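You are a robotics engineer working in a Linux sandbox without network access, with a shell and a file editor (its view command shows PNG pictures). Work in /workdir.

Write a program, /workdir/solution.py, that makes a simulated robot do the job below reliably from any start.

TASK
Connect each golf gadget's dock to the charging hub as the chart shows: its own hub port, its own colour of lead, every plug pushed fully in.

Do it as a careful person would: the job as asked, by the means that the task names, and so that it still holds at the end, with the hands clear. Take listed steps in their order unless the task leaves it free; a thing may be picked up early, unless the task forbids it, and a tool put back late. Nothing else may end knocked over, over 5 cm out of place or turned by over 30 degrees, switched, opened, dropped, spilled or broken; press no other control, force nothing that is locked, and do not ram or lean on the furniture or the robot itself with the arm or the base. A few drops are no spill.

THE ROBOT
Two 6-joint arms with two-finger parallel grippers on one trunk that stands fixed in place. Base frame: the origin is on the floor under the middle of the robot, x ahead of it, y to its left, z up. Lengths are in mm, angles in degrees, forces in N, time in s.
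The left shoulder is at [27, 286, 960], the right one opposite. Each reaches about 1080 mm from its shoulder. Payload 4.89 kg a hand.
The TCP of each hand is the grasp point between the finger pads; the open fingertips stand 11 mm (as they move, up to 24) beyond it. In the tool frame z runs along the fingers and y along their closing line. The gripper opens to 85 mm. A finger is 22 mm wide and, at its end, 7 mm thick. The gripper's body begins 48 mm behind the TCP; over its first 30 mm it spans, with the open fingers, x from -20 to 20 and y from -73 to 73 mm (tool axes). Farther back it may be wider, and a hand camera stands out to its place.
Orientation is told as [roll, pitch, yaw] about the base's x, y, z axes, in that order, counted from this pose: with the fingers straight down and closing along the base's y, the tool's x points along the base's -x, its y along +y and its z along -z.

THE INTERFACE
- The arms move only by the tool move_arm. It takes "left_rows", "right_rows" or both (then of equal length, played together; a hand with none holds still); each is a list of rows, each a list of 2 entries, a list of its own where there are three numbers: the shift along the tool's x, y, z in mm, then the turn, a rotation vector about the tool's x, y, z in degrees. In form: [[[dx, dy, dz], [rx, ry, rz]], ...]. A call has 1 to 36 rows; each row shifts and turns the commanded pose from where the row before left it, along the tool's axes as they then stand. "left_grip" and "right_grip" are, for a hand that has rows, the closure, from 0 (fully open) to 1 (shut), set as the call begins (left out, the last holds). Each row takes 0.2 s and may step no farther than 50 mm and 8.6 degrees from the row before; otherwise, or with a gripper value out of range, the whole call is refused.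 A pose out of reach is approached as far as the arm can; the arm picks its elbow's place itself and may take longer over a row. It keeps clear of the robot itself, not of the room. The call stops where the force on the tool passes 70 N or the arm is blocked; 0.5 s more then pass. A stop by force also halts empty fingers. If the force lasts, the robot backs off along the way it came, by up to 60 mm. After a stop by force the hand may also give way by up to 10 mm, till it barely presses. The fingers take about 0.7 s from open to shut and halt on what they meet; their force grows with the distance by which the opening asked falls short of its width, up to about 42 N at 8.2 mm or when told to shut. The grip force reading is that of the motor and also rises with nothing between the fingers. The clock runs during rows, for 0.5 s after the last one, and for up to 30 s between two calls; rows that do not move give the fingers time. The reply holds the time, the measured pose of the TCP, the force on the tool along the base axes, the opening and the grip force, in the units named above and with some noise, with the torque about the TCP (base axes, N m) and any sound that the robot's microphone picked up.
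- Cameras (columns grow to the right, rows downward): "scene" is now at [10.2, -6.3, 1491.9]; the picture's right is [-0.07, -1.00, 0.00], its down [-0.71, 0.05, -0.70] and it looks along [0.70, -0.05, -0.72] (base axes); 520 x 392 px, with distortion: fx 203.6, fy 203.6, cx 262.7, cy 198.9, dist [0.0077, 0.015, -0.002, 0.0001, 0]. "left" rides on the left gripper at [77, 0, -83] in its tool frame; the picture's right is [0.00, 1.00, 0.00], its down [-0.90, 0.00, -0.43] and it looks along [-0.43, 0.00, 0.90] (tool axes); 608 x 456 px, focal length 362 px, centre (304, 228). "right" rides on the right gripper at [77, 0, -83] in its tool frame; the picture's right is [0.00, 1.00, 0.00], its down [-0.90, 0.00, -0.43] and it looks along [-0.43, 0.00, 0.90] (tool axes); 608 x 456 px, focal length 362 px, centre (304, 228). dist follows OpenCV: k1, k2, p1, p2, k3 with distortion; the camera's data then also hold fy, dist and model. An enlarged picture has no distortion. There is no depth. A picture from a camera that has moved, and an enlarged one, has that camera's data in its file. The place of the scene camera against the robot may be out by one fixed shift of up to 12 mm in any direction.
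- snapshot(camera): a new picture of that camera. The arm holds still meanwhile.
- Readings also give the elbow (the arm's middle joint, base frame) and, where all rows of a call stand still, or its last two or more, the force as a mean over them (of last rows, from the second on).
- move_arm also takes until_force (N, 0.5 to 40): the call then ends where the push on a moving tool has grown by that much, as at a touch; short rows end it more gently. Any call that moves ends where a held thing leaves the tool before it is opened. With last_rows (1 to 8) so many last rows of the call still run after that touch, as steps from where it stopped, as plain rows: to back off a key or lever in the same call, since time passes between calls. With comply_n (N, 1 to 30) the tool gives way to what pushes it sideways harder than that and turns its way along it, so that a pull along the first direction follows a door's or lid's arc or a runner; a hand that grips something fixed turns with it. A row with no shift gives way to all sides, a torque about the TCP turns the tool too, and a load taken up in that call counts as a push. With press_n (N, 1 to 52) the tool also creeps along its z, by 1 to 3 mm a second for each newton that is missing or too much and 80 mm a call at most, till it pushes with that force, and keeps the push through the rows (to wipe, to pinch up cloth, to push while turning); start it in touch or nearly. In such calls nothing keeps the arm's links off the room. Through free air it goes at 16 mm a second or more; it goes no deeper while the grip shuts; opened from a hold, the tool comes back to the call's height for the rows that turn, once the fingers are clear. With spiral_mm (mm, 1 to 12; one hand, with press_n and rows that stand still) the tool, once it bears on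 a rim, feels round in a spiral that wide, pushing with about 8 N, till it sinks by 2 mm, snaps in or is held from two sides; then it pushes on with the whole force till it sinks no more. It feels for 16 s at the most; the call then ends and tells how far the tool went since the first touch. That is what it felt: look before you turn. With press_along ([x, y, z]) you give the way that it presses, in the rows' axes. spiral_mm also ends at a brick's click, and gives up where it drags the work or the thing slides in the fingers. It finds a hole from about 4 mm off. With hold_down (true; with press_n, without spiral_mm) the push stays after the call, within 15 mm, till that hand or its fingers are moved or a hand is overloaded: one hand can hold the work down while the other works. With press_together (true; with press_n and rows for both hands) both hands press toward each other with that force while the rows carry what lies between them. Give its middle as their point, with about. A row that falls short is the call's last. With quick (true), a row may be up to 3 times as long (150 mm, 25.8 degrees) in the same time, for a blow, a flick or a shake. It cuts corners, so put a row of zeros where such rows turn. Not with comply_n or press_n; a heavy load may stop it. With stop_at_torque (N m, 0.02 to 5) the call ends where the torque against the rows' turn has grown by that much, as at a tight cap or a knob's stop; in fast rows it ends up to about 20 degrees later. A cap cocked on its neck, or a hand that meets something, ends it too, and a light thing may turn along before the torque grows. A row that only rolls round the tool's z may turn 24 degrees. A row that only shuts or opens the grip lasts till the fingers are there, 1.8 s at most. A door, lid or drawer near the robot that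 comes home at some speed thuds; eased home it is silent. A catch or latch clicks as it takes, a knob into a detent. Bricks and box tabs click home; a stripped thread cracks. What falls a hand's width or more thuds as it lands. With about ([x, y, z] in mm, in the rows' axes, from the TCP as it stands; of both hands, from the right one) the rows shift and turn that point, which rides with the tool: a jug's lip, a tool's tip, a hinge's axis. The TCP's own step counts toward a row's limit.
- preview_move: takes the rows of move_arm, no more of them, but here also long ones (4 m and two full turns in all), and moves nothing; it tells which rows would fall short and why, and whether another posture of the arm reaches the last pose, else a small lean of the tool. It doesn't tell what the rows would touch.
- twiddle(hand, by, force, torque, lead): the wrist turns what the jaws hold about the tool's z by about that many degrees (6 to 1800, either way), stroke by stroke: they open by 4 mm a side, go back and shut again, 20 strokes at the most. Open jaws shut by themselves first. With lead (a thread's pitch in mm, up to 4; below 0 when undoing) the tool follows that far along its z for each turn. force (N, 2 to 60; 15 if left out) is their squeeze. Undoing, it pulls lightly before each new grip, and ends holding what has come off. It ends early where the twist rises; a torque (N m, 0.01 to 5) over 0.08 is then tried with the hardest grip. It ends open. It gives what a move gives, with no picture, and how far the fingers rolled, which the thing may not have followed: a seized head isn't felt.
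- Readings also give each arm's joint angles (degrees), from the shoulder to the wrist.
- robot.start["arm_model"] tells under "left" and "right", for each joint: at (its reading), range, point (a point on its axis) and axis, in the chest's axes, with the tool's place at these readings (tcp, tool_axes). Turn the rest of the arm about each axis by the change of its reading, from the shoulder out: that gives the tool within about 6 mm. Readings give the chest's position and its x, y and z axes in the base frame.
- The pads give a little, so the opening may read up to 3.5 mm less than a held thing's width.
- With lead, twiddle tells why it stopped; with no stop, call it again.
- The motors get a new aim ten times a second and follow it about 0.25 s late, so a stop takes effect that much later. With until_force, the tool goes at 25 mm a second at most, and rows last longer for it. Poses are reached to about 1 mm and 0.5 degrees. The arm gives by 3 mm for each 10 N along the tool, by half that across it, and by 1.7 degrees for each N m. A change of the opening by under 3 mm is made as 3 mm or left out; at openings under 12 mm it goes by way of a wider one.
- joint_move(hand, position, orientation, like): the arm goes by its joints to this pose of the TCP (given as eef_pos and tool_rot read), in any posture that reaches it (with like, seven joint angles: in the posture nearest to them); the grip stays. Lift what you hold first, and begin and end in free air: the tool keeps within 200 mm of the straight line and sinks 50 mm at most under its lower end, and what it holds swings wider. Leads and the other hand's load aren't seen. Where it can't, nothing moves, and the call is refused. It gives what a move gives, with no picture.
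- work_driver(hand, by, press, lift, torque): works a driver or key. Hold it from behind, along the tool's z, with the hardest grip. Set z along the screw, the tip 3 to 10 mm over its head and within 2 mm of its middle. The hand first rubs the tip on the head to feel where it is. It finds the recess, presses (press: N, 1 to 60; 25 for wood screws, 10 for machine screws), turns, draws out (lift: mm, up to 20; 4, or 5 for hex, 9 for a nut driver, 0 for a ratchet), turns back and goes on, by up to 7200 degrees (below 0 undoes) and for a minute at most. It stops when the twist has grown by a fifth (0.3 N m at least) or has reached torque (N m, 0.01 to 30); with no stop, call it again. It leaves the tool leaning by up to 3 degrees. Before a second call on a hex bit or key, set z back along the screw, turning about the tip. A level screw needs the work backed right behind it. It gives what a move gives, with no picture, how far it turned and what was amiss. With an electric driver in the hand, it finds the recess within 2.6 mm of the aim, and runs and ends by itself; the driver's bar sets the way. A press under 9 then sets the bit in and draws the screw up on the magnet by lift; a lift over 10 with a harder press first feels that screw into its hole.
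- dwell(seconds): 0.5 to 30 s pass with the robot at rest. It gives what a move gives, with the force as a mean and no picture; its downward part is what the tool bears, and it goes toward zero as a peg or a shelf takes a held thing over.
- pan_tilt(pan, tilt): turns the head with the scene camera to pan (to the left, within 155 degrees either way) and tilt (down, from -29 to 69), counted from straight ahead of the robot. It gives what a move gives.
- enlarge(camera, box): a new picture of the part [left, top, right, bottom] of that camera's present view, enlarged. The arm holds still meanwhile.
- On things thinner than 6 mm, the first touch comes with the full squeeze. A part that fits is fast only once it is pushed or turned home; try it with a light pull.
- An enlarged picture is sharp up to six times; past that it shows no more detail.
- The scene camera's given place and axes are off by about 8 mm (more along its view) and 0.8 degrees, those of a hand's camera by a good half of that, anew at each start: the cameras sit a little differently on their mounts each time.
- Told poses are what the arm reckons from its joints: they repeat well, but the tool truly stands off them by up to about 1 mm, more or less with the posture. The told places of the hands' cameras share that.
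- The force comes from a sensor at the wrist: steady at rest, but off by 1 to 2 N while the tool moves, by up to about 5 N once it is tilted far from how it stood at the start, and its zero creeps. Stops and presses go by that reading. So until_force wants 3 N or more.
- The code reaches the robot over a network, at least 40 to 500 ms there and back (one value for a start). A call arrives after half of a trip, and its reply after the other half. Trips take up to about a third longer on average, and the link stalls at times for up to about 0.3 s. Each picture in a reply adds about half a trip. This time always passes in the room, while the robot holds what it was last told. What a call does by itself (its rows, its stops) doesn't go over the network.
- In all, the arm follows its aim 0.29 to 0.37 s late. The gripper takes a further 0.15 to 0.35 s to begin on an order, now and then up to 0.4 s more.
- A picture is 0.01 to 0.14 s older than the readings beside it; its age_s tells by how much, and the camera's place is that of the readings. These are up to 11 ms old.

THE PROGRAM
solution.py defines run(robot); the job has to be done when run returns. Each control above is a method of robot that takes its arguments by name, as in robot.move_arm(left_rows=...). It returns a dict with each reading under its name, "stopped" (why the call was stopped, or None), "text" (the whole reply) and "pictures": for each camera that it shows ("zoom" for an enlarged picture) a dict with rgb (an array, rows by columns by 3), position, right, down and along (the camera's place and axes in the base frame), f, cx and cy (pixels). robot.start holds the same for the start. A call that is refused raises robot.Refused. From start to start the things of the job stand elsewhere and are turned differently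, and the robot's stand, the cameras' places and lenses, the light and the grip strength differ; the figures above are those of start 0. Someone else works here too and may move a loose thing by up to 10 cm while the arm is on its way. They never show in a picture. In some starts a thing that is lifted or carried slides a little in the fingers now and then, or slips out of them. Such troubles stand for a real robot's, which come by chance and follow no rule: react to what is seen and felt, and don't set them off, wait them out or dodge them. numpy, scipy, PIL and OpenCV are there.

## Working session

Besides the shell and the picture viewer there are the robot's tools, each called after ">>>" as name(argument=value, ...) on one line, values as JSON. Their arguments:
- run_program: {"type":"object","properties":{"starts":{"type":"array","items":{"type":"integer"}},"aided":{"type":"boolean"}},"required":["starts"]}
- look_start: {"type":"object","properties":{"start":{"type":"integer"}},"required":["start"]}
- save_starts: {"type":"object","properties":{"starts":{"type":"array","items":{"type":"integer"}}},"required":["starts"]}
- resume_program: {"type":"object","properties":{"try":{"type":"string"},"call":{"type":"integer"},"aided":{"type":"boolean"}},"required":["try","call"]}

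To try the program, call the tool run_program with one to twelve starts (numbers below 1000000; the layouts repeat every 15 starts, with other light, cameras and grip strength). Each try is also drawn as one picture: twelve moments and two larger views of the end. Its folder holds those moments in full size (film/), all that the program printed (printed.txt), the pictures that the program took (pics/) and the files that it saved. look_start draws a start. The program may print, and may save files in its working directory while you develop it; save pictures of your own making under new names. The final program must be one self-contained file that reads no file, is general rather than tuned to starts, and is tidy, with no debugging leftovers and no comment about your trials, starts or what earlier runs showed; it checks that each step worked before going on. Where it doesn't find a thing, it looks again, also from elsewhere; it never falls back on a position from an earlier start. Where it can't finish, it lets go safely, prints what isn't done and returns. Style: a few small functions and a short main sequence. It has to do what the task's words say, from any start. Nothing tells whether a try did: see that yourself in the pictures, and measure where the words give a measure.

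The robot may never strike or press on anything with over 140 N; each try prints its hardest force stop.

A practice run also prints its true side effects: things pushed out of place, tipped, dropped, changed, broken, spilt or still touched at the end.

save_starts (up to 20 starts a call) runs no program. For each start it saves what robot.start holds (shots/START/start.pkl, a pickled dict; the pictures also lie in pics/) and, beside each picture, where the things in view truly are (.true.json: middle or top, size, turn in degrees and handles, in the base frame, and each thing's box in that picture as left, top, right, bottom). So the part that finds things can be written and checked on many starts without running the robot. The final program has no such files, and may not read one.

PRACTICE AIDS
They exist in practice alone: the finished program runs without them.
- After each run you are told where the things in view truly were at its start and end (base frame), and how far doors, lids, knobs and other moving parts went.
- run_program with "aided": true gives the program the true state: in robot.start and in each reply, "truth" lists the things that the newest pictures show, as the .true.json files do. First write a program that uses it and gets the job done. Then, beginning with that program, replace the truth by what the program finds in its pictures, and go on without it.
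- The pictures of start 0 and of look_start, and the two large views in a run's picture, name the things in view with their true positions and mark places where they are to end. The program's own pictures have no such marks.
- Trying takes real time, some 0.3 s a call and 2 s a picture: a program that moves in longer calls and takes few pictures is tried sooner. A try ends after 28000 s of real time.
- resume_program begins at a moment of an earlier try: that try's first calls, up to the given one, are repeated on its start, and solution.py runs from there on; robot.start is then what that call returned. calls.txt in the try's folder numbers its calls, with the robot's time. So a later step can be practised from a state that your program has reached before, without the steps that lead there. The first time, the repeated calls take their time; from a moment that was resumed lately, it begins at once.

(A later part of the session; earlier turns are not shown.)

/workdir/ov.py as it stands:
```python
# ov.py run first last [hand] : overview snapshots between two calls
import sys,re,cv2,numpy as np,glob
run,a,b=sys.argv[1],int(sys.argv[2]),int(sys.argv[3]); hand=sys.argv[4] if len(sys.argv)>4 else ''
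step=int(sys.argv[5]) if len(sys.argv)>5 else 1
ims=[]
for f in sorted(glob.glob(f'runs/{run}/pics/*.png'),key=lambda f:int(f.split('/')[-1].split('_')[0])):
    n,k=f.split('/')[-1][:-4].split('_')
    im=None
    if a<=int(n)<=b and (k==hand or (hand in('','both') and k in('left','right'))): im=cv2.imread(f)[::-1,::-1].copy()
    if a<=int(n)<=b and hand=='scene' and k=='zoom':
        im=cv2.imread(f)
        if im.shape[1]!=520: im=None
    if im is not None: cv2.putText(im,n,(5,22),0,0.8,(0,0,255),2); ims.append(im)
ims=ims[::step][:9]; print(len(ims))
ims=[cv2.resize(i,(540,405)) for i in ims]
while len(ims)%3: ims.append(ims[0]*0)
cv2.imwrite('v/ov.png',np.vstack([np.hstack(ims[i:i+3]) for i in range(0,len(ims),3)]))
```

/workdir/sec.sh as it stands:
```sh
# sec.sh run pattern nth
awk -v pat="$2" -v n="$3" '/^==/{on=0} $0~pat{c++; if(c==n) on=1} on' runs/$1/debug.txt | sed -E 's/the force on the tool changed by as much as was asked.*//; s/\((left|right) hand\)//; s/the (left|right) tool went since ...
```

>>> run_program(starts=[54,66,65,56,57,59,45,52,53,48,46,69], aided=false)

```text
start 54: the program ran to its end; ended at 908 s after 319 calls; force stops 0; side effects: none; picture: runs/020_start54/film.png
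truly, at the start (base frame, mm): red lead middle [782.0, 280.0, 743.0]; red plug middle [668.0, 246.0, 746.0], turned -70.0 degrees; red plug middle [685.0, 202.0, 746.0], turned -70.0 degrees; green lead middle [761.0, -206.0, 743.0]; green plug middle [649.0, -245.0, 746.0], turned -58.0 degrees; green plug middle [675.0, -285.0, 746.0], turned -58.0 degrees; blue lead middle [879.0, 408.0, 743.0]; blue plug middle [770.0, 464.0, 746.0], turned -106.0 degrees; blue plug middle [756.0, 419.0, 746.0], turned -106.0 degrees; purple lead middle [775.0, -205.0, 745.0]; purple plug middle [660.0, -152.0, 746.0], turned -84.0 degrees; purple plug middle [665.0, -199.0, 747.0], turned -84.0 degrees; yellow lead middle [881.0, -362.0, 743.0]; yellow plug middle [769.0, -411.0, 746.0], turned -55.0 degrees; yellow plug middle [796.0, -450.0, 746.0], turned -55.0 degrees
truly, at the end (base frame, mm): red lead middle [672.0, 163.0, 764.0]; red plug middle [810.0, 213.0, 816.0], turned -90.0 degrees; red plug middle [725.0, 44.0, 761.0], turned 90.0 degrees; green lead middle [665.0, 90.0, 771.0]; green plug middle [725.0, 128.0, 761.0], turned -90.0 degrees; green plug middle [810.0, 116.0, 816.0], turned -90.0 degrees; blue lead middle [672.0, 39.0, 763.0]; blue plug middle [810.0, 30.0, 816.0], turned -90.0 degrees; blue plug middle [725.0, -40.0, 761.0], turned 90.0 degrees; purple lead middle [658.0, 2.0, 769.0]; purple plug middle [809.0, -56.0, 815.0], turned 89.0 degrees; purple plug middle [725.0, 86.0, 761.0], turned 90.0 degrees; yellow lead middle [675.0, -104.0, 766.0]; yellow plug middle [725.0, 2.0, 761.0], turned 91.0 degrees; yellow plug middle [810.0, -139.0, 815.0], turned 12.0 degrees
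All leads are connected.

start 66: the program ran to its end; ended at 1323 s after 450 calls; force stops 0; side effects: none; picture: runs/020_start66/film.png
truly, at the start (base frame, mm): red lead middle [853.0, 322.0, 743.0]; red plug middle [730.0, 322.0, 746.0], turned -79.0 degrees; red plug middle [739.0, 276.0, 746.0], turned -79.0 degrees; green lead middle [803.0, -228.0, 743.0]; green plug middle [680.0, -243.0, 746.0], turned -64.0 degrees; green plug middle [700.0, -285.0, 746.0], turned -64.0 degrees; blue lead middle [958.0, 456.0, 743.0]; blue plug middle [836.0, 467.0, 746.0], turned -85.0 degrees; blue plug middle [841.0, 420.0, 746.0], turned -85.0 degrees; purple lead middle [834.0, -207.0, 745.0]; purple plug middle [748.0, -115.0, 746.0], turned -106.0 degrees; purple plug middle [735.0, -160.0, 746.0], turned -106.0 degrees; yellow lead middle [796.0, -391.0, 743.0]; yellow plug middle [678.0, -423.0, 746.0], turned -64.0 degrees; yellow plug middle [699.0, -465.0, 746.0], turned -64.0 degrees
truly, at the end (base frame, mm): red lead middle [671.0, 161.0, 764.0]; red plug middle [810.0, 213.0, 816.0], turned -90.0 degrees; green lead middle [681.0, 67.0, 773.0]; green plug middle [725.0, 128.0, 761.0], turned 90.0 degrees; green plug middle [810.0, 116.0, 816.0], turned -90.0 degrees; blue lead middle [668.0, 35.0, 764.0]; blue plug middle [809.0, 30.0, 815.0], turned -90.0 degrees; blue plug middle [725.0, -40.0, 761.0], turned 90.0 degrees; purple lead middle [668.0, -12.0, 777.0]; purple plug middle [810.0, -56.0, 816.0], turned 87.0 degrees; purple plug middle [725.0, 86.0, 761.0], turned -104.0 degrees; yellow lead middle [662.0, -96.0, 765.0]; yellow plug middle [810.0, -139.0, 816.0], turned 90.0 degrees; yellow plug middle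 [725.0, 2.0, 761.0], turned 90.0 degrees
All leads are connected.

start 65: the program ran to its end; ended at 1200 s after 425 calls; force stops 0; side effects: none; picture: runs/020_start65/film.png
truly, at the start (base frame, mm): red lead middle [773.0, 408.0, 743.0]; red plug middle [655.0, 377.0, 746.0], turned -63.0 degrees; red plug middle [674.0, 334.0, 746.0], turned -64.0 degrees; green lead middle [776.0, -226.0, 746.0]; green plug middle [654.0, -198.0, 746.0], turned -84.0 degrees; green plug middle [659.0, -245.0, 746.0], turned -84.0 degrees; blue lead middle [834.0, 430.0, 744.0]; blue plug middle [733.0, 489.0, 746.0], turned -106.0 degrees; blue plug middle [706.0, 444.0, 747.0], turned -105.0 degrees; purple lead middle [852.0, -220.0, 743.0]; purple plug middle [782.0, -120.0, 746.0], turned -100.0 degrees; purple plug middle [774.0, -166.0, 746.0], turned -100.0 degrees; yellow lead middle [766.0, -268.0, 743.0]; yellow plug middle [656.0, -323.0, 746.0], turned -53.0 degrees; yellow plug middle [685.0, -360.0, 746.0], turned -53.0 degrees
truly, at the end (base frame, mm): red lead middle [671.0, 162.0, 764.0]; red plug middle [810.0, 213.0, 816.0], turned -90.0 degrees; red plug middle [725.0, 44.0, 761.0], turned 89.0 degrees; green lead middle [663.0, 93.0, 768.0]; green plug middle [810.0, 116.0, 816.0], turned 90.0 degrees; green plug middle [725.0, 128.0, 761.0], turned 90.0 degrees; blue lead middle [671.0, 36.0, 762.0]; blue plug middle [725.0, -40.0, 761.0], turned -90.0 degrees; blue plug middle [810.0, 30.0, 816.0], turned 90.0 degrees; purple lead middle [690.0, -43.0, 766.0]; purple plug middle [725.0, 86.0, 761.0], turned -90.0 degrees; purple plug middle [810.0, -56.0, 816.0], turned -90.0 degrees; yellow lead middle [669.0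, -103.0, 764.0]; yellow plug middle [725.0, 2.0, 761.0], turned 90.0 degrees; yellow plug middle [810.0, -139.0, 816.0], turned -90.0 degrees
All leads are connected.

start 56: the program ran to its end; ended at 1190 s after 406 calls; force stops 0; side effects: none; picture: runs/020_start56/film.png
truly, at the start (base frame, mm): red plug middle [891.0, 327.0, 746.0], turned -107.0 degrees; green lead middle [767.0, -305.0, 745.0]; green plug middle [653.0, -260.0, 746.0], turned -69.0 degrees; green plug middle [670.0, -304.0, 746.0], turned -69.0 degrees; blue lead middle [994.0, 392.0, 743.0]; blue plug middle [877.0, 428.0, 746.0], turned -96.0 degrees; blue plug middle [872.0, 381.0, 746.0], turned -96.0 degrees; purple lead middle [958.0, -250.0, 743.0]; purple plug middle [834.0, -208.0, 746.0], turned -103.0 degrees; purple plug middle [845.0, -256.0, 746.0], turned -99.0 degrees; yellow lead middle [946.0, -326.0, 743.0]; yellow plug middle [828.0, -295.0, 746.0], turned -93.0 degrees; yellow plug middle [823.0, -343.0, 746.0], turned -93.0 degrees
truly, at the end (base frame, mm): red lead middle [670.0, 159.0, 763.0]; red plug middle [810.0, 213.0, 816.0], turned 90.0 degrees; green lead middle [691.0, 66.0, 783.0]; green plug middle [810.0, 116.0, 816.0], turned -90.0 degrees; green plug middle [725.0, 128.0, 761.0], turned -90.0 degrees; blue lead middle [665.0, 27.0, 766.0]; blue plug middle [725.0, -40.0, 761.0], turned -90.0 degrees; purple lead middle [668.0, -19.0, 767.0]; purple plug middle [810.0, -56.0, 815.0], turned 90.0 degrees; purple plug middle [725.0, 86.0, 761.0], turned -90.0 degrees; yellow lead middle [669.0, -103.0, 763.0]; yellow plug middle [724.0, 2.0, 760.0], turned 90.0 degrees; yellow plug middle [810.0, -139.0, 816.0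], turned -90.0 degrees
All leads are connected.

start 57: the program ran to its end; ended at 1058 s after 392 calls; force stops 0; side effects: none; picture: runs/020_start57/film.png
truly, at the start (base frame, mm): red lead middle [850.0, 308.0, 743.0]; red plug middle [750.0, 262.0, 746.0], turned -74.0 degrees; red plug middle [764.0, 217.0, 746.0], turned -74.0 degrees; green lead middle [778.0, -277.0, 743.0]; green plug middle [665.0, -228.0, 746.0], turned -103.0 degrees; green plug middle [655.0, -274.0, 746.0], turned -103.0 degrees; blue lead middle [805.0, 408.0, 743.0]; blue plug middle [684.0, 426.0, 746.0], turned -88.0 degrees; blue plug middle [686.0, 379.0, 746.0], turned -88.0 degrees; purple lead middle [757.0, -166.0, 743.0]; purple plug middle [641.0, -128.0, 746.0], turned -67.0 degrees; purple plug middle [659.0, -171.0, 746.0], turned -67.0 degrees; yellow lead middle [828.0, -315.0, 743.0]; yellow plug middle [706.0, -312.0, 747.0], turned -78.0 degrees; yellow plug middle [713.0, -358.0, 746.0], turned -81.0 degrees
truly, at the end (base frame, mm): red lead middle [665.0, 138.0, 767.0]; red plug middle [810.0, 213.0, 816.0], turned 90.0 degrees; green lead middle [666.0, 90.0, 767.0]; green plug middle [725.0, 128.0, 761.0], turned 90.0 degrees; blue lead middle [664.0, 28.0, 763.0]; blue plug middle [724.0, -40.0, 761.0], turned 90.0 degrees; purple lead middle [675.0, -28.0, 766.0]; purple plug middle [725.0, 86.0, 761.0], turned -90.0 degrees; purple plug middle [810.0, -56.0, 816.0], turned -91.0 degrees; yellow lead middle [662.0, -95.0, 769.0]; yellow plug middle [725.0, 2.0, 761.0], turned -89.0 degrees; yellow plug middle [810.0, -139.0, 816.0], turned -90.0 degrees
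All leads are connected.

start 59: the program ran to its end; ended at 927 s after 347 calls; force stops 0; side effects: none; picture: runs/020_start59/film.png
truly, at the start (base frame, mm): red lead middle [818.0, 347.0, 743.0]; red plug middle [697.0, 381.0, 746.0], turned -85.0 degrees; red plug middle [702.0, 334.0, 746.0], turned -85.0 degrees; green lead middle [760.0, -359.0, 743.0]; green plug middle [650.0, -311.0, 746.0], turned -108.0 degrees; green plug middle [635.0, -356.0, 746.0], turned -108.0 degrees; blue lead middle [891.0, 430.0, 743.0]; blue plug middle [769.0, 431.0, 746.0], turned -80.0 degrees; blue plug middle [777.0, 385.0, 746.0], turned -80.0 degrees; purple lead middle [816.0, -83.0, 764.0]; purple plug middle [764.0, -138.0, 746.0], turned -82.0 degrees; purple plug middle [770.0, -184.0, 746.0], turned -82.0 degrees; yellow lead middle [858.0, -304.0, 743.0]; yellow plug middle [736.0, -294.0, 746.0], turned -84.0 degrees; yellow plug middle [741.0, -341.0, 746.0], turned -84.0 degrees; charging chart middle [1081.0, 22.0, 935.0], turned -101.0 degrees
truly, at the end (base frame, mm): red lead middle [669.0, 166.0, 764.0]; red plug middle [725.0, 44.0, 761.0], turned 90.0 degrees; red plug middle [810.0, 213.0, 816.0], turned 90.0 degrees; green lead middle [663.0, 89.0, 774.0]; green plug middle [725.0, 128.0, 761.0], turned -90.0 degrees; green plug middle [810.0, 116.0, 816.0], turned -90.0 degrees; blue lead middle [672.0, 38.0, 767.0]; blue plug middle [810.0, 30.0, 816.0], turned -90.0 degrees; blue plug middle [725.0, -40.0, 761.0], turned 90.0 degrees; purple lead middle [682.0, -21.0, 764.0]; purple plug middle [810.0, -56.0, 816.0], turned 90.0 degrees; purple plug middle [724.0, 86.0, 761.0], turned -90.0 degrees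; yellow lead middle [662.0, -97.0, 765.0]; yellow plug middle [810.0, -139.0, 816.0], turned 90.0 degrees; yellow plug middle [725.0, 2.0, 761.0], turned 91.0 degrees
All leads are connected.

start 45: the program ran to its end; ended at 934 s after 319 calls; force stops 0; side effects: none; picture: runs/020_start45/film.png
truly, at the start (base frame, mm): red lead middle [758.0, 269.0, 742.0]; red plug middle [657.0, 326.0, 746.0], turned -108.0 degrees; red plug middle [643.0, 281.0, 746.0], turned -108.0 degrees; green lead middle [854.0, -318.0, 744.0]; green plug middle [737.0, -331.0, 746.0], turned -71.0 degrees; green plug middle [739.0, -369.0, 746.0], turned -70.0 degrees; blue lead middle [862.0, 345.0, 743.0]; blue plug middle [754.0, 404.0, 746.0], turned -108.0 degrees; blue plug middle [740.0, 360.0, 746.0], turned -108.0 degrees; purple lead middle [853.0, -251.0, 743.0]; purple plug middle [735.0, -220.0, 746.0], turned -94.0 degrees; purple plug middle [731.0, -267.0, 746.0], turned -94.0 degrees; yellow lead middle [911.0, -439.0, 743.0]; yellow plug middle [789.0, -450.0, 746.0], turned -74.0 degrees; yellow plug middle [802.0, -495.0, 746.0], turned -74.0 degrees
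truly, at the end (base frame, mm): red lead middle [664.0, 144.0, 762.0]; red plug middle [810.0, 213.0, 816.0], turned 91.0 degrees; green lead middle [659.0, 131.0, 776.0]; green plug middle [725.0, 128.0, 761.0], turned -90.0 degrees; blue lead middle [667.0, 31.0, 762.0]; blue plug middle [725.0, -40.0, 761.0], turned 90.0 degrees; purple lead middle [667.0, -18.0, 770.0]; purple plug middle [725.0, 86.0, 761.0], turned 90.0 degrees; purple plug middle [810.0, -56.0, 816.0], turned -90.0 degrees; yellow lead middle [669.0, -103.0, 764.0]; yellow plug middle [725.0, 2.0, 761.0], turned 90.0 degrees; yellow plug middle [810.0, -139.0, 816.0], turned -90.0 degrees
All leads are connected.

start 52: the program ran to its end; ended at 905 s after 324 calls; force stops 0; side effects: none; picture: runs/020_start52/film.png
truly, at the start (base frame, mm): red lead middle [807.0, 311.0, 743.0]; red plug middle [684.0, 314.0, 746.0], turned -80.0 degrees; red plug middle [692.0, 268.0, 746.0], turned -80.0 degrees; green lead middle [784.0, -305.0, 743.0]; green plug middle [665.0, -333.0, 746.0], turned -66.0 degrees; green plug middle [684.0, -376.0, 746.0], turned -66.0 degrees; blue lead middle [780.0, 456.0, 743.0]; blue plug middle [657.0, 453.0, 746.0], turned -78.0 degrees; blue plug middle [667.0, 407.0, 746.0], turned -78.0 degrees; purple lead middle [760.0, -58.0, 766.0]; purple plug middle [665.0, -113.0, 746.0], turned -57.0 degrees; purple plug middle [690.0, -152.0, 746.0], turned -57.0 degrees; yellow lead middle [858.0, -299.0, 744.0]; yellow plug middle [739.0, -326.0, 746.0], turned -67.0 degrees; yellow plug middle [758.0, -369.0, 746.0], turned -66.0 degrees
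truly, at the end (base frame, mm): red lead middle [671.0, 161.0, 764.0]; red plug middle [810.0, 213.0, 816.0], turned -90.0 degrees; green lead middle [658.0, 122.0, 777.0]; green plug middle [725.0, 128.0, 761.0], turned 90.0 degrees; blue lead middle [670.0, 38.0, 766.0]; blue plug middle [725.0, -40.0, 761.0], turned 90.0 degrees; purple lead middle [706.0, -29.0, 774.0]; purple plug middle [810.0, -56.0, 816.0], turned -90.0 degrees; purple plug middle [725.0, 86.0, 761.0], turned -135.0 degrees; yellow lead middle [673.0, -101.0, 768.0]; yellow plug middle [725.0, 2.0, 761.0], turned 91.0 degrees; yellow plug middle [810.0, -139.0, 816.0], turned -16.0 degrees
All leads are connected.

start 53: the program ran to its end; ended at 889 s after 325 calls; force stops 0; side effects: none; picture: runs/020_start53/film.png
truly, at the start (base frame, mm): red lead middle [824.0, 293.0, 743.0]; red plug middle [707.0, 303.0, 746.0], turned -95.0 degrees; red plug middle [703.0, 256.0, 746.0], turned -95.0 degrees; green lead middle [782.0, -317.0, 743.0]; green plug middle [659.0, -338.0, 746.0], turned -70.0 degrees; green plug middle [680.0, -381.0, 746.0], turned -71.0 degrees; blue lead middle [766.0, 382.0, 743.0]; blue plug middle [686.0, 475.0, 746.0], turned -128.0 degrees; blue plug middle [657.0, 438.0, 746.0], turned -128.0 degrees; purple lead middle [1015.0, -186.0, 743.0]; purple plug middle [896.0, -218.0, 746.0], turned -64.0 degrees; purple plug middle [917.0, -260.0, 746.0], turned -64.0 degrees; yellow lead middle [870.0, -338.0, 744.0]; yellow plug middle [747.0, -347.0, 746.0], turned -73.0 degrees; yellow plug middle [762.0, -392.0, 746.0], turned -73.0 degrees
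truly, at the end (base frame, mm): red lead middle [672.0, 163.0, 766.0]; red plug middle [810.0, 213.0, 816.0], turned -90.0 degrees; red plug middle [725.0, 44.0, 761.0], turned 89.0 degrees; green lead middle [658.0, 123.0, 776.0]; green plug middle [725.0, 128.0, 761.0], turned 90.0 degrees; blue lead middle [671.0, 38.0, 765.0]; blue plug middle [810.0, 30.0, 816.0], turned -90.0 degrees; blue plug middle [725.0, -40.0, 761.0], turned 90.0 degrees; purple lead middle [660.0, -7.0, 777.0]; purple plug middle [725.0, 86.0, 761.0], turned -90.0 degrees; purple plug middle [810.0, -56.0, 816.0], turned -91.0 degrees; yellow lead middle [662.0, -96.0, 765.0]; yellow plug middle [810.0, -139.0, 816.0], turned 90.0 degrees; yellow plug middle [724.0, 2.0, 761.0], turned 91.0 degrees
All leads are connected.

start 48: the program ran to its end; ended at 937 s after 321 calls; force stops 0; side effects: none; picture: runs/020_start48/film.png
truly, at the start (base frame, mm): red lead middle [768.0, 242.0, 743.0]; red plug middle [693.0, 308.0, 746.0], turned -120.0 degrees; red plug middle [669.0, 267.0, 746.0], turned -120.0 degrees; green lead middle [815.0, -319.0, 743.0]; green plug middle [693.0, -309.0, 746.0], turned -84.0 degrees; green plug middle [698.0, -356.0, 746.0], turned -84.0 degrees; blue lead middle [871.0, 402.0, 743.0]; blue plug middle [750.0, 423.0, 746.0], turned -89.0 degrees; blue plug middle [751.0, 376.0, 746.0], turned -89.0 degrees; purple lead middle [779.0, -191.0, 743.0]; purple plug middle [691.0, -104.0, 746.0], turned -120.0 degrees; purple plug middle [668.0, -145.0, 746.0], turned -120.0 degrees; yellow lead middle [974.0, -501.0, 743.0]; yellow plug middle [864.0, -449.0, 746.0], turned -104.0 degrees; yellow plug middle [852.0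, -495.0, 746.0], turned -104.0 degrees
truly, at the end (base frame, mm): red lead middle [674.0, 140.0, 763.0]; red plug middle [724.0, 44.0, 760.0], turned 89.0 degrees; red plug middle [810.0, 213.0, 816.0], turned 91.0 degrees; green lead middle [659.0, 128.0, 775.0]; green plug middle [724.0, 128.0, 760.0], turned 90.0 degrees; green plug middle [810.0, 116.0, 816.0], turned -90.0 degrees; blue lead middle [668.0, 33.0, 761.0]; blue plug middle [725.0, -40.0, 761.0], turned 90.0 degrees; blue plug middle [810.0, 30.0, 816.0], turned 90.0 degrees; purple lead middle [665.0, -16.0, 773.0]; purple plug middle [725.0, 86.0, 761.0], turned 90.0 degrees; purple plug middle [810.0, -56.0, 815.0], turned -90.0 degrees; yellow lead middle [676.0, -101.0, 770.0]; yellow plug middle [725.0, 2.0, 761.0], turned 91.0 degrees; yellow plug middle [810.0, -139.0, 816.0], turned -41.0 degrees
All leads are connected.

start 46: the program ran to its end; ended at 1012 s after 375 calls; force stops 0; side effects: none; picture: runs/020_start46/film.png
truly, at the start (base frame, mm): red lead middle [850.0, 181.0, 743.0]; red plug middle [743.0, 169.0, 746.0], turned -95.0 degrees; red plug middle [739.0, 122.0, 746.0], turned -95.0 degrees; green lead middle [804.0, -345.0, 743.0]; green plug middle [691.0, -392.0, 746.0], turned -56.0 degrees; green plug middle [717.0, -431.0, 746.0], turned -56.0 degrees; blue lead middle [831.0, 315.0, 743.0]; blue plug middle [714.0, 279.0, 746.0], turned -62.0 degrees; blue plug middle [736.0, 238.0, 746.0], turned -62.0 degrees; purple lead middle [817.0, -320.0, 745.0]; purple plug middle [702.0, -273.0, 746.0], turned -96.0 degrees; purple plug middle [697.0, -320.0, 746.0], turned -96.0 degrees; yellow lead middle [884.0, -521.0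, 743.0]
truly, at the end (base frame, mm): red lead middle [727.0, 61.0, 765.0]; red plug middle [860.0, 113.0, 816.0], turned -67.0 degrees; green lead middle [719.0, -22.0, 769.0]; green plug middle [774.0, 28.0, 760.0], turned 90.0 degrees; blue lead middle [722.0, -61.0, 766.0]; blue plug middle [860.0, -70.0, 816.0], turned -90.0 degrees; blue plug middle [774.0, -140.0, 761.0], turned 90.0 degrees; purple lead middle [719.0, -120.0, 764.0]; purple plug middle [775.0, -14.0, 761.0], turned 90.0 degrees; purple plug middle [859.0, -156.0, 815.0], turned -90.0 degrees; yellow lead middle [712.0, -197.0, 765.0]; yellow plug middle [860.0, -239.0, 816.0], turned 90.0 degrees; yellow plug middle [775.0, -98.0, 761.0], turned 91.0 degrees
All leads are connected.

start 69: the program ran to its end; ended at 941 s after 336 calls; force stops 0; side effects: none; picture: runs/020_start69/film.png
truly, at the start (base frame, mm): red lead middle [782.0, 280.0, 743.0]; red plug middle [668.0, 246.0, 746.0], turned -70.0 degrees; red plug middle [685.0, 202.0, 746.0], turned -70.0 degrees; green lead middle [761.0, -206.0, 743.0]; green plug middle [649.0, -245.0, 746.0], turned -58.0 degrees; green plug middle [675.0, -285.0, 746.0], turned -58.0 degrees; blue lead middle [879.0, 408.0, 743.0]; blue plug middle [770.0, 464.0, 746.0], turned -106.0 degrees; blue plug middle [756.0, 419.0, 746.0], turned -106.0 degrees; purple lead middle [775.0, -205.0, 745.0]; purple plug middle [660.0, -152.0, 746.0], turned -84.0 degrees; purple plug middle [665.0, -199.0, 747.0], turned -84.0 degrees; yellow lead middle [881.0, -362.0, 743.0]; yellow plug middle [769.0, -411.0, 746.0], turned -55.0 degrees; yellow plug middle [796.0, -450.0, 746.0], turned -55.0 degrees
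truly, at the end (base frame, mm): red lead middle [672.0, 164.0, 764.0]; red plug middle [810.0, 213.0, 816.0], turned -90.0 degrees; red plug middle [724.0, 44.0, 760.0], turned 90.0 degrees; green lead middle [662.0, 114.0, 778.0]; green plug middle [724.0, 128.0, 761.0], turned -90.0 degrees; blue lead middle [670.0, 37.0, 764.0]; blue plug middle [725.0, -40.0, 761.0], turned 90.0 degrees; purple lead middle [659.0, 7.0, 768.0]; purple plug middle [810.0, -56.0, 816.0], turned 90.0 degrees; purple plug middle [724.0, 86.0, 762.0], turned 90.0 degrees; yellow lead middle [674.0, -105.0, 766.0]; yellow plug middle [725.0, 2.0, 761.0], turned 91.0 degrees; yellow plug middle [810.0, -139.0, 816.0], turned -11.0 degrees
All leads are connected.
```

```bash
cd /workdir; cp -r src bak/src_020; python3 summ.py runs/020_start*; ls runs/020_start54/film
```

```text
020_start45 r2: T p S20 | r5: T p S20 | y3: T p S20 | y9: T p p S32 | b4: T p S20 | b7: T p S20 | gaway: T R | p1: T p S20 | p8: T p p S32 | g0: T p p S32 | g6: T p S20 g+1.2/0.5 CHK | real 1332.1

020_start46 r2: T p S20 | r5: T p p S32 | y3: T p p S32 | y9: T touch | y9: T touch | y9: T touch | y9: p p S32 | y9: T p S20 | b4: T p p p S46 upstop | b7: T p S20 | p1: T p p S32 | p8: T p S20 | g0: T p p S32 | g6: T p S20 g+0.2/0.5 g-0.1/0.8 CHK | real 1445.6

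020_start48 paway: T R | r2: T p p S32 g-0.5/0.7 | r5: T p S20 | y3: T p p S32 g-0.3/0.7 | y9: T p p S32 | b4: T p S20 | b7: T p p S32 | p1: T p S20 | p8: T p p S32 | g0: T p p S32 | g6: T p S20 g-0.7/0.5 CHK | real 1328.8

020_start52 paway: T R | r2: T p p S32 | r5: T p S20 | y3: T p S20 | y9: T p S20 | b4: T h0.7 p p S32 | b7: T p S20 g-0.4/0.7 | p1: T p p S32 | p8: T p p S32 | g0: T p S20 | g6: T i-2 p S20 g-3.3/0.4 g-0.8/0.7 g+0.8/0.5 CHK | real 1324.5

020_start53 r2: T p S20 | r5: T p S20 | y3: T p p p S46 | y9: T p S20 | b4: T p p S32 | b7: T p S20 | p1: Tb R | p1: T p S20 | p8: T h0.7 p S20 | g0: T p S20 | g6: T p p S32 g-2.9/0.4 g+0.5/0.5 CHK | real 1333.5

020_start54 r2: T p S20 | r5: T p S20 | y3: T p p S32 | y9: T p p S32 | b4: T p p S32 | b7: T p p S32 | p1: T p S20 | gaway: T R | p8: T i+4 p S20 g-0.3/0.7 | g0: T p S20 | g6: T p S20 CHK | real 1378.5

020_start56 r2: Tb touch | r2: Tb touch R | r2: T p S20 | r5: T p S20 | gaway: T h0.7 R | y3: T p p S32 g-0.5/0.7 | y9: T p p S32 | b4: Tb R | b4: T p p S32 | b7: T p S20 | p1: Tb R | p1: T p p S32 | p8: T p p S32 | g0: T p S20 | g6: T p p S32 g+0.4/0.5 g+0.9/0.5 CHK | real 1709.8

020_start57 paway: T R | r2: T p S20 | r5: T p p S32 | gaway: T R | paway: T R | paway: T h0.7 R | y3: T p p S32 | y9: T p p S32 | b4: T p S20 | b7: T p S20 | p1: T p p S32 | p8: T p S20 | g0: T p S20 | g6: T h0.7 p p S32 g-0.3/0.8 CHK | real 1632.8

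020_start59 paway: Tb R | r2: T p p S32 | r5: T p p S32 | gaway: T R | y3: T p S20 | y9: T p S20 | b4: T p S20 | b7: T p S20 | p1: T p p S32 | p8: T p p S32 | g0: T h0.7 i+3 p S20 | g6: T p p S32 g-0.3/0.7 CHK | real 1462.2

020_start65 gaway: T h0.7 R | paway: Tb R | baway: T R | r2: T p S20 | r5: T p p S32 | paway: T R | paway: T h0.7 touch | paway: T h0.7 R | y3: T p p S32 | y9: T p p S32 | b4: T p p S32 | b7: T p p S32 | p1: T p p S32 | p8: T p S20 | g0: T p S20 | g6: T h0.7 p p S32 g+0.8/0.5 g-0.2/0.7 CHK | real 1779.0

020_start66 paway: T R | r2: T p S20 | r5: T p S20 | paway: T R | gaway: T R | gaway: T R | gaway: T R | y3: T p S20 | y9: T p S20 | b4: T p S20 | b7: T p S20 | gaway: T h0.7 R | gaway: T R | p1: T p p S32 | p8: T p p S32 | g0: T p S20 | g6: T h0.7 i-3 p S20 g+3.2/0.5 g+1.4/0.5 g-0.2/0.7 CHK | real 1960.0

020_start69 r2: T p S20 g-0.8/0.7 | r5: T p p S32 | y3: T p p S32 | y9: T p S20 | b4: T p p S32 | b7: T p p S32 | p1: T h0.6 p p S32 | gaway: T h0.7 touch | gaway: T touch | gaway: T h0.7 touch | p8: T i+4 p p S32 | g0: T p S20 | g6: T p S20 g+0.4/0.5 g-0.2/0.7 CHK | real 1305.1

00_0s.png
01_22s.png
02_46s.png
03_85s.png
04_114s.png
05_188s.png
06_244s.png
07_333s.png
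08_416s.png
09_592s.png
10_749s.png
11_908s.png
```

View /workdir/runs/020_start57/film.png

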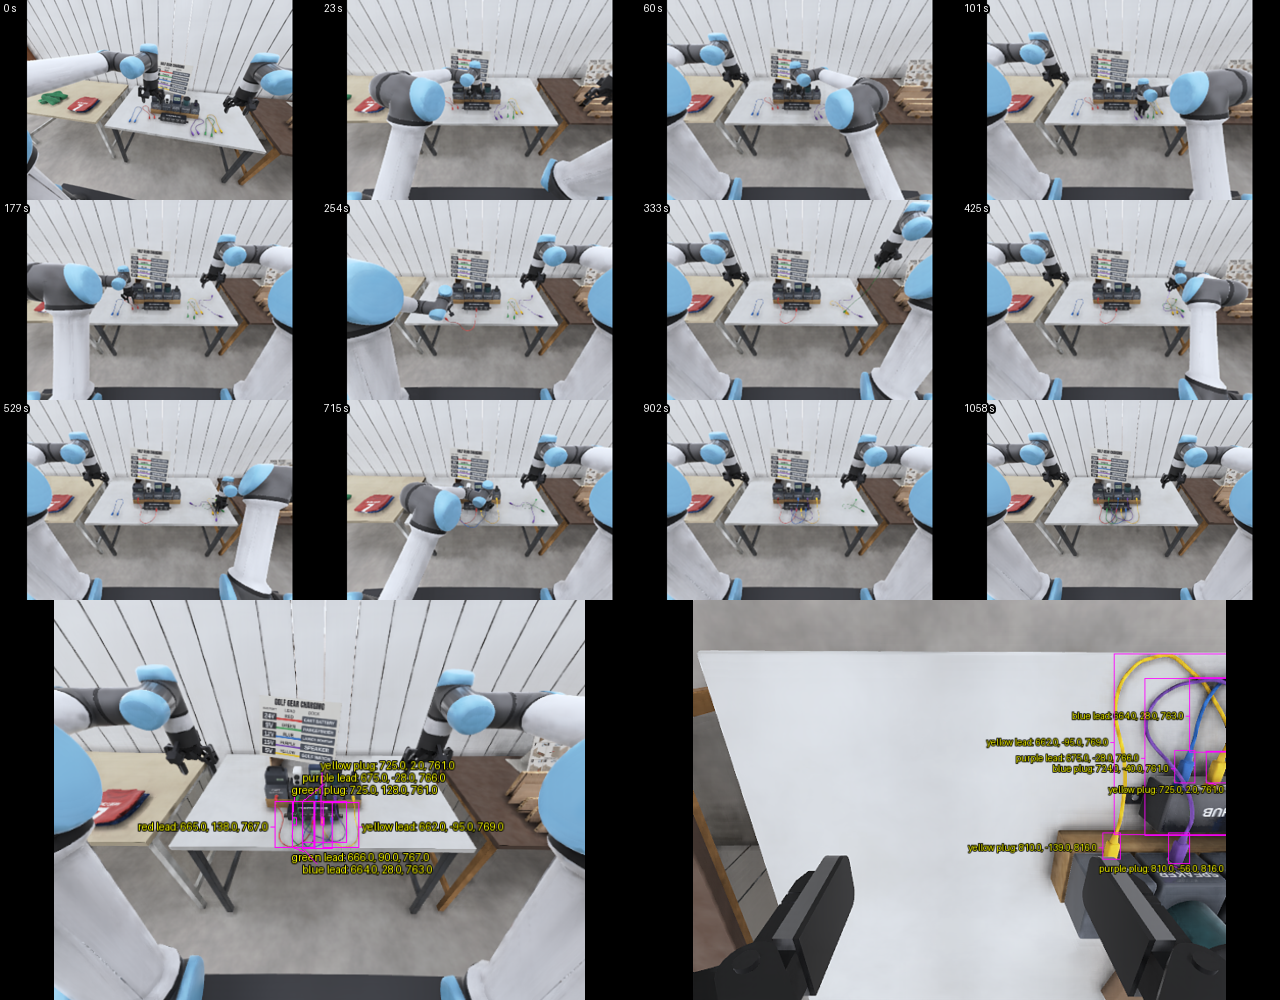

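```bash
cd /workdir; sh sec.sh 020_start46 "== yellow 9" 1 220;  sh sec.sh 020_start46 "== yellow 9" 2 220; sh sec.sh 020_start46 "== yellow 9" 4 220; sh sec.sh 020_start46 "== blue 4" 1 220 | tail -16; python3 ov.py 020_start46 130 260 right
```

```text
== yellow 9
 choices [(104, [-42.0, -373.0, 4.0], 285, 5.0, 9), (179, [-42.0, -373.0, 4.0], 285, 5.0, None)]
 take right [745.3, -418.8, 770.7] [-74.7, 23.3, 0.0] 0
  #126 t=344 r 17 ht_grip=0.68 [851.3, -389.7, 860.3] [-0.2, -23.4, -74.2] F [-0.4, 0.4, -0.4] w 27.2  
  #127 enlarge {'camera': 'right', 'box': [0, 71, 218, 235]}
  #128 t=346 r 4  [744.8, -417.5, 850.4] [0.3, -22.9, -75.2] F [-0.2, -0.8, 0.0] w 27.2  
  #129 enlarge {'camera': 'right', 'box': [182, 87, 405, 254]}
   hover [-41.7, -376.5, 8.2] [287.1, -8.3, -2.1] 1.0
  #130 t=350 r 7 l_force=10 [746.5, -423.6, 795.3] [-0.3, -17.2, -72.7] F [-1.0, -0.5, -0.2] w 27.2  
  #131 t=351 r 1  [745.4, -423.1, 792.6] [0.2, -17.0, -72.9] F [-0.4, -0.3, -0.1] w 27.2  
  #132 t=353 r 7 l_force=8 [746.6, -422.5, 779.1] [0.0, -17.0, -72.9] F [-1.0, -0.1, 1.1] w 27.5 STOP ["row 7 : 
  #133 t=355 r 3 ht_grip=0.68 [745.4, -423.6, 779.1] [0.1, -17.0, -72.9] F [-0.2, -0.3, -0.8] w 27.2  
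  #134 t=358 r 3 l_force=20 [744.4, -419.0, 833.3] [0.1, -17.0, -72.9] F [-0.3, -0.3, -1.5] w 27.2  
  #135 t=363 r 17 ht_grip=0.0 [711.8, -425.5, 1059.3] [0.0, 0.2, -0.1] F [-0.7, 0.5, -0.8] w 85.3  
  #136 snapshot {'camera': 'left'}
  #137 snapshot {'camera': 'right'}
  #138 enlarge {'camera': 'right', 'box': [326, 76, 467, 182]}
 cross purple over yellow 0 under 1
  #139 enlarge {'camera': 'right', 'box': [235, 94, 421, 234]}
 cross green over yellow 0 under 2
== yellow 9
 choices [(169, [-41.0, -372.0, 5.0], 287, 5.0, 9), (244, [-41.0, -372.0, 5.0], 287, 5.0, None)]
 take right [745.4, -418.8, 770.7] [-73.0, 23.2, 0.0] 0
  #140 t=370 r 16 ht_grip=0.68 [850.7, -387.2, 860.9] [0.3, -23.1, -73.2] F [-0.1, -0.5, -0.4] w 27.2  
  #141 enlarge {'camera': 'right', 'box': [0, 72, 218, 236]}
  #142 t=372 r 4  [745.3, -418.8, 851.0] [-0.3, -23.4, -72.9] F [0.1, 0.1, -0.2] w 27.2  
  #143 enlarge {'camera': 'right', 'box': [183, 82, 407, 250]}
   hover [-41.4, -375.7, 8.3] [287.6, -8.3, -1.2] 1.0
  #144 t=376 r 7 l_force=10 [746.4, -422.3, 795.2] [0.2, -16.9, -72.3] F [-0.1, 0.1, 0.3] w 27.2  
  #145 t=377 r 1  [746.3, -422.5, 793.3] [0.2, -16.9, -72.3] F [-0.6, 0.2, 0.3] w 27.2  
  #146 t=379 r 7 l_force=8 [746.2, -422.2, 778.8] [-0.4, -17.1, -72.5] F [-0.4, -0.5, 1.1] w 27.2 STOP ["row 7 : 
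  #147 t=381 r 3 ht_grip=0.68 [746.2, -422.2, 778.8] [-0.3, -17.1, -72.5] F [-0.3, -0.7, 0.3] w 27.2  
  #148 t=384 r 3 l_force=20 [743.9, -417.8, 834.0] [-0.3, -17.1, -72.5] F [-0.4, 0.0, -1.0] w 27.2  
  #149 t=388 r 17 ht_grip=0.0 [711.2, -426.0, 1058.1] [-0.1, 0.1, -0.2] F [-1.0, -0.5, -1.3] w 85.3  
  #150 snapshot {'camera': 'left'}
  #151 snapshot {'camera': 'right'}
  #152 enlarge {'camera': 'right', 'box': [327, 76, 469, 182]}
 cross purple over yellow 0 under 1
  #153 enlarge {'camera': 'right', 'box': [236, 94, 422, 234]}
 cross green over yellow 0 under 2
== yellow 9
  #168 t=422 r 17 ht_grip=0.68 [770.5, 11.4, 868.4] [-0.3, -9.9, 0.1] F [-0.9, 1.0, -0.5] w 27.2  
  #169 enlarge {'camera': 'right', 'box': [0, 114, 210, 271]}
  #170 t=424 r 4  [769.6, -98.0, 860.7] [0.2, -10.2, -0.4] F [-0.2, 0.2, -0.7] w 27.2  
  #171 enlarge {'camera': 'right', 'box': [187, 121, 403, 283]}
   hover [-9.8, -42.0, 21.4] [0.7, 1.3, -2.0] 0.8
  #172 t=428 r 7 l_force=10 [774.0, -96.7, 802.6] [-0.4, -10.1, 0.2] F [0.3, 0.2, -0.7] w 27.2  
  #173 t=429 r 1  [774.1, -97.7, 801.4] [0.1, -9.6, -0.3] F [0.0, -0.3, -1.0] w 27.2  
  #174 t=431 r 7 l_force=8 [774.1, -97.0, 781.7] [0.1, -10.1, 0.1] F [-0.3, 0.3, -0.7] w 27.2  
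  #175 t=433 r 3 ht_grip=1.0 [774.3, -97.6, 781.5] [0.0, -10.0, 0.1] F [-0.9, -2.7, -0.2] w 13.3  
  #176 enlarge {'camera': 'right', 'box': [191, 236, 390, 385]}
   inspect [-2.1, 0.2, -0.0] 0.9
  #177 t=438 r 13  [749.1, -96.5, 780.7] [0.1, -10.2, 0.0] F [0.8, -0.6, -1.0] w 13.3  ['heard: pop']
 far [-69.0, -385.9, 8.2] -87.0
  #178 t=464 r 33 l_force=12 [786.7, -441.1, 1207.8] [-0.3, -7.4, 0.1] F [-0.1, 0.4, -1.6] w 12.9  
  #179 t=467 r 9  [786.7, -441.1, 1207.8] [-0.3, -7.4, 0.1] F [-0.5, 0.0, -1.4] w 12.9  
  #180 t=488 r 26 l_force=12 [739.6, -97.2, 867.3] [0.2, -7.4, 0.0] F [-0.3, -0.2, -1.1] w 12.9  
  #181 t=492 r 5 l_force=12 [751.4, -97.6, 782.2] [0.2, -7.4, 0.0] F [-0.9, -0.7, -1.0] w 12.9  
  #182 enlarge {'camera': 'right', 'box': [191, 232, 391, 382]}
   inspect [-1.9, 0.2, -0.0] 0.9
  #183 t=494 r 1  [759.9, -97.4, 781.3] [-0.3, -7.4, -0.4] F [-0.9, -0.3, -1.1] w 12.9  
  #184 t=495 r 1  [759.8, -98.3, 782.6] [0.2, -7.4, 0.0] F [-0.6, -0.1, -0.7] w 12.9  
  #185 t=496 r 1  [759.7, -97.5, 781.7] [0.2, -7.4, 0.1] F [-0.5, -0.1, -1.2] w 12.9  
  #186 t=498 r 17 l_force=6 [765.6, -97.9, 782.2] [0.1, -7.4, 0.0] F [-0.2, -0.8, -0.2] w 12.9 STOP ["row 7 : 
   push 20 [-9.5, 0.2, 0.2]
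  #187 t=500 r 6 press_n=20 [771.3, -97.7, 782.5] [-0.1, -6.5, 0.0] F [-19.1, -2.6, 3.8] w 12.9  
   push 32 [-4.1, 0.3, 0.3]
  #188 t=502 r 6 press_n=32 [775.6, -97.9, 782.6] [-0.2, -6.1, 0.1] F [-32.3, -5.2, 4.4] w 12.9  ['heard: snap']
   snapped 32 [0.0, 0.1, 0.3]
  #189 t=505 r 3 ht_grip=0.68 [775.6, -98.0, 782.6] [-0.2, -6.1, 0.1] F [-0.8, -0.2, -1.3] w 26.9  
  #190 t=508 r 3 l_force=20 [779.7, -98.1, 836.8] [-0.2, -7.3, 0.0] F [-0.3, -0.1, -1.2] w 26.9  
  #191 enlarge {'camera': 'right', 'box': [194, 140, 397, 293]}
   seated [0.6, 0.0, -0.0] 0.7
  #192 t=513 r 15 ht_grip=0.0 [709.4, -425.4, 1058.9] [0.0, -0.1, -0.1] F [-0.6, -0.1, -1.4] w 85.3  
  #193 snapshot {'camera': 'left'}
  #194 snapshot {'camera': 'right'}
  #195 enlarge {'camera': 'right', 'box': [332, 69, 451, 158]}
 cross purple over yellow 0 under 0
  #196 enlarge {'camera': 'right', 'box': [230, 77, 411, 212]}
 cross green over yellow 0 under 2
  #236 t=638 l 1  [755.5, -140.9, 782.4] [-0.2, -9.9, -0.1] F [0.0, 0.6, -0.1] w 12.9  
  #237 t=641 l 16 l_force=6 [763.1, -140.4, 780.9] [0.1, -10.0, -0.2] F [-1.1, 0.2, -0.8] w 12.9 STOP ["row 10 : 
   push 20 [-7.5, 0.2, -1.8]
  #238 t=643 l 6 press_n=20 [764.6, -140.4, 781.6] [0.4, -9.0, -0.2] F [-19.9, 4.5, 2.8] w 12.9  
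   push 32 [-6.3, 0.3, -1.4]
  #239 t=645 l 6 press_n=32 [766.3, -140.6, 782.0] [0.6, -8.4, -0.1] F [-31.7, 7.7, 4.8] w 13.3  
   push 46 [-4.9, 0.2, -1.2]
  #240 t=647 l 6 press_n=46 [773.3, -140.7, 783.2] [0.9, -7.9, -0.3] F [-40.5, 10.5, 6.6] w 12.9  ['heard: snap']
   snapped 46 [2.0, 0.1, -0.2]
  #241 t=650 l 3 ft_grip=0.68 [773.4, -140.6, 783.2] [0.9, -7.8, -0.3] F [-0.5, 0.4, 0.0] w 26.9  
  #242 t=652 l 3 l_force=20 [775.4, -141.5, 787.1] [0.4, -8.8, -0.1] F [-0.9, 0.1, -0.4] w 26.9 STOP ["row 2 : 
  #243 enlarge {'camera': 'left', 'box': [144, 176, 451, 406]}
   seated [1.1, -0.7, -0.0] 0.6
  #244 t=657 l 19 ft_grip=0.0 [710.0, 311.5, 1061.0] [0.0, 0.0, -0.1] F [0.3, 0.1, 0.0] w 85.3  
  #245 snapshot {'camera': 'left'}
  #246 snapshot {'camera': 'right'}
6
```

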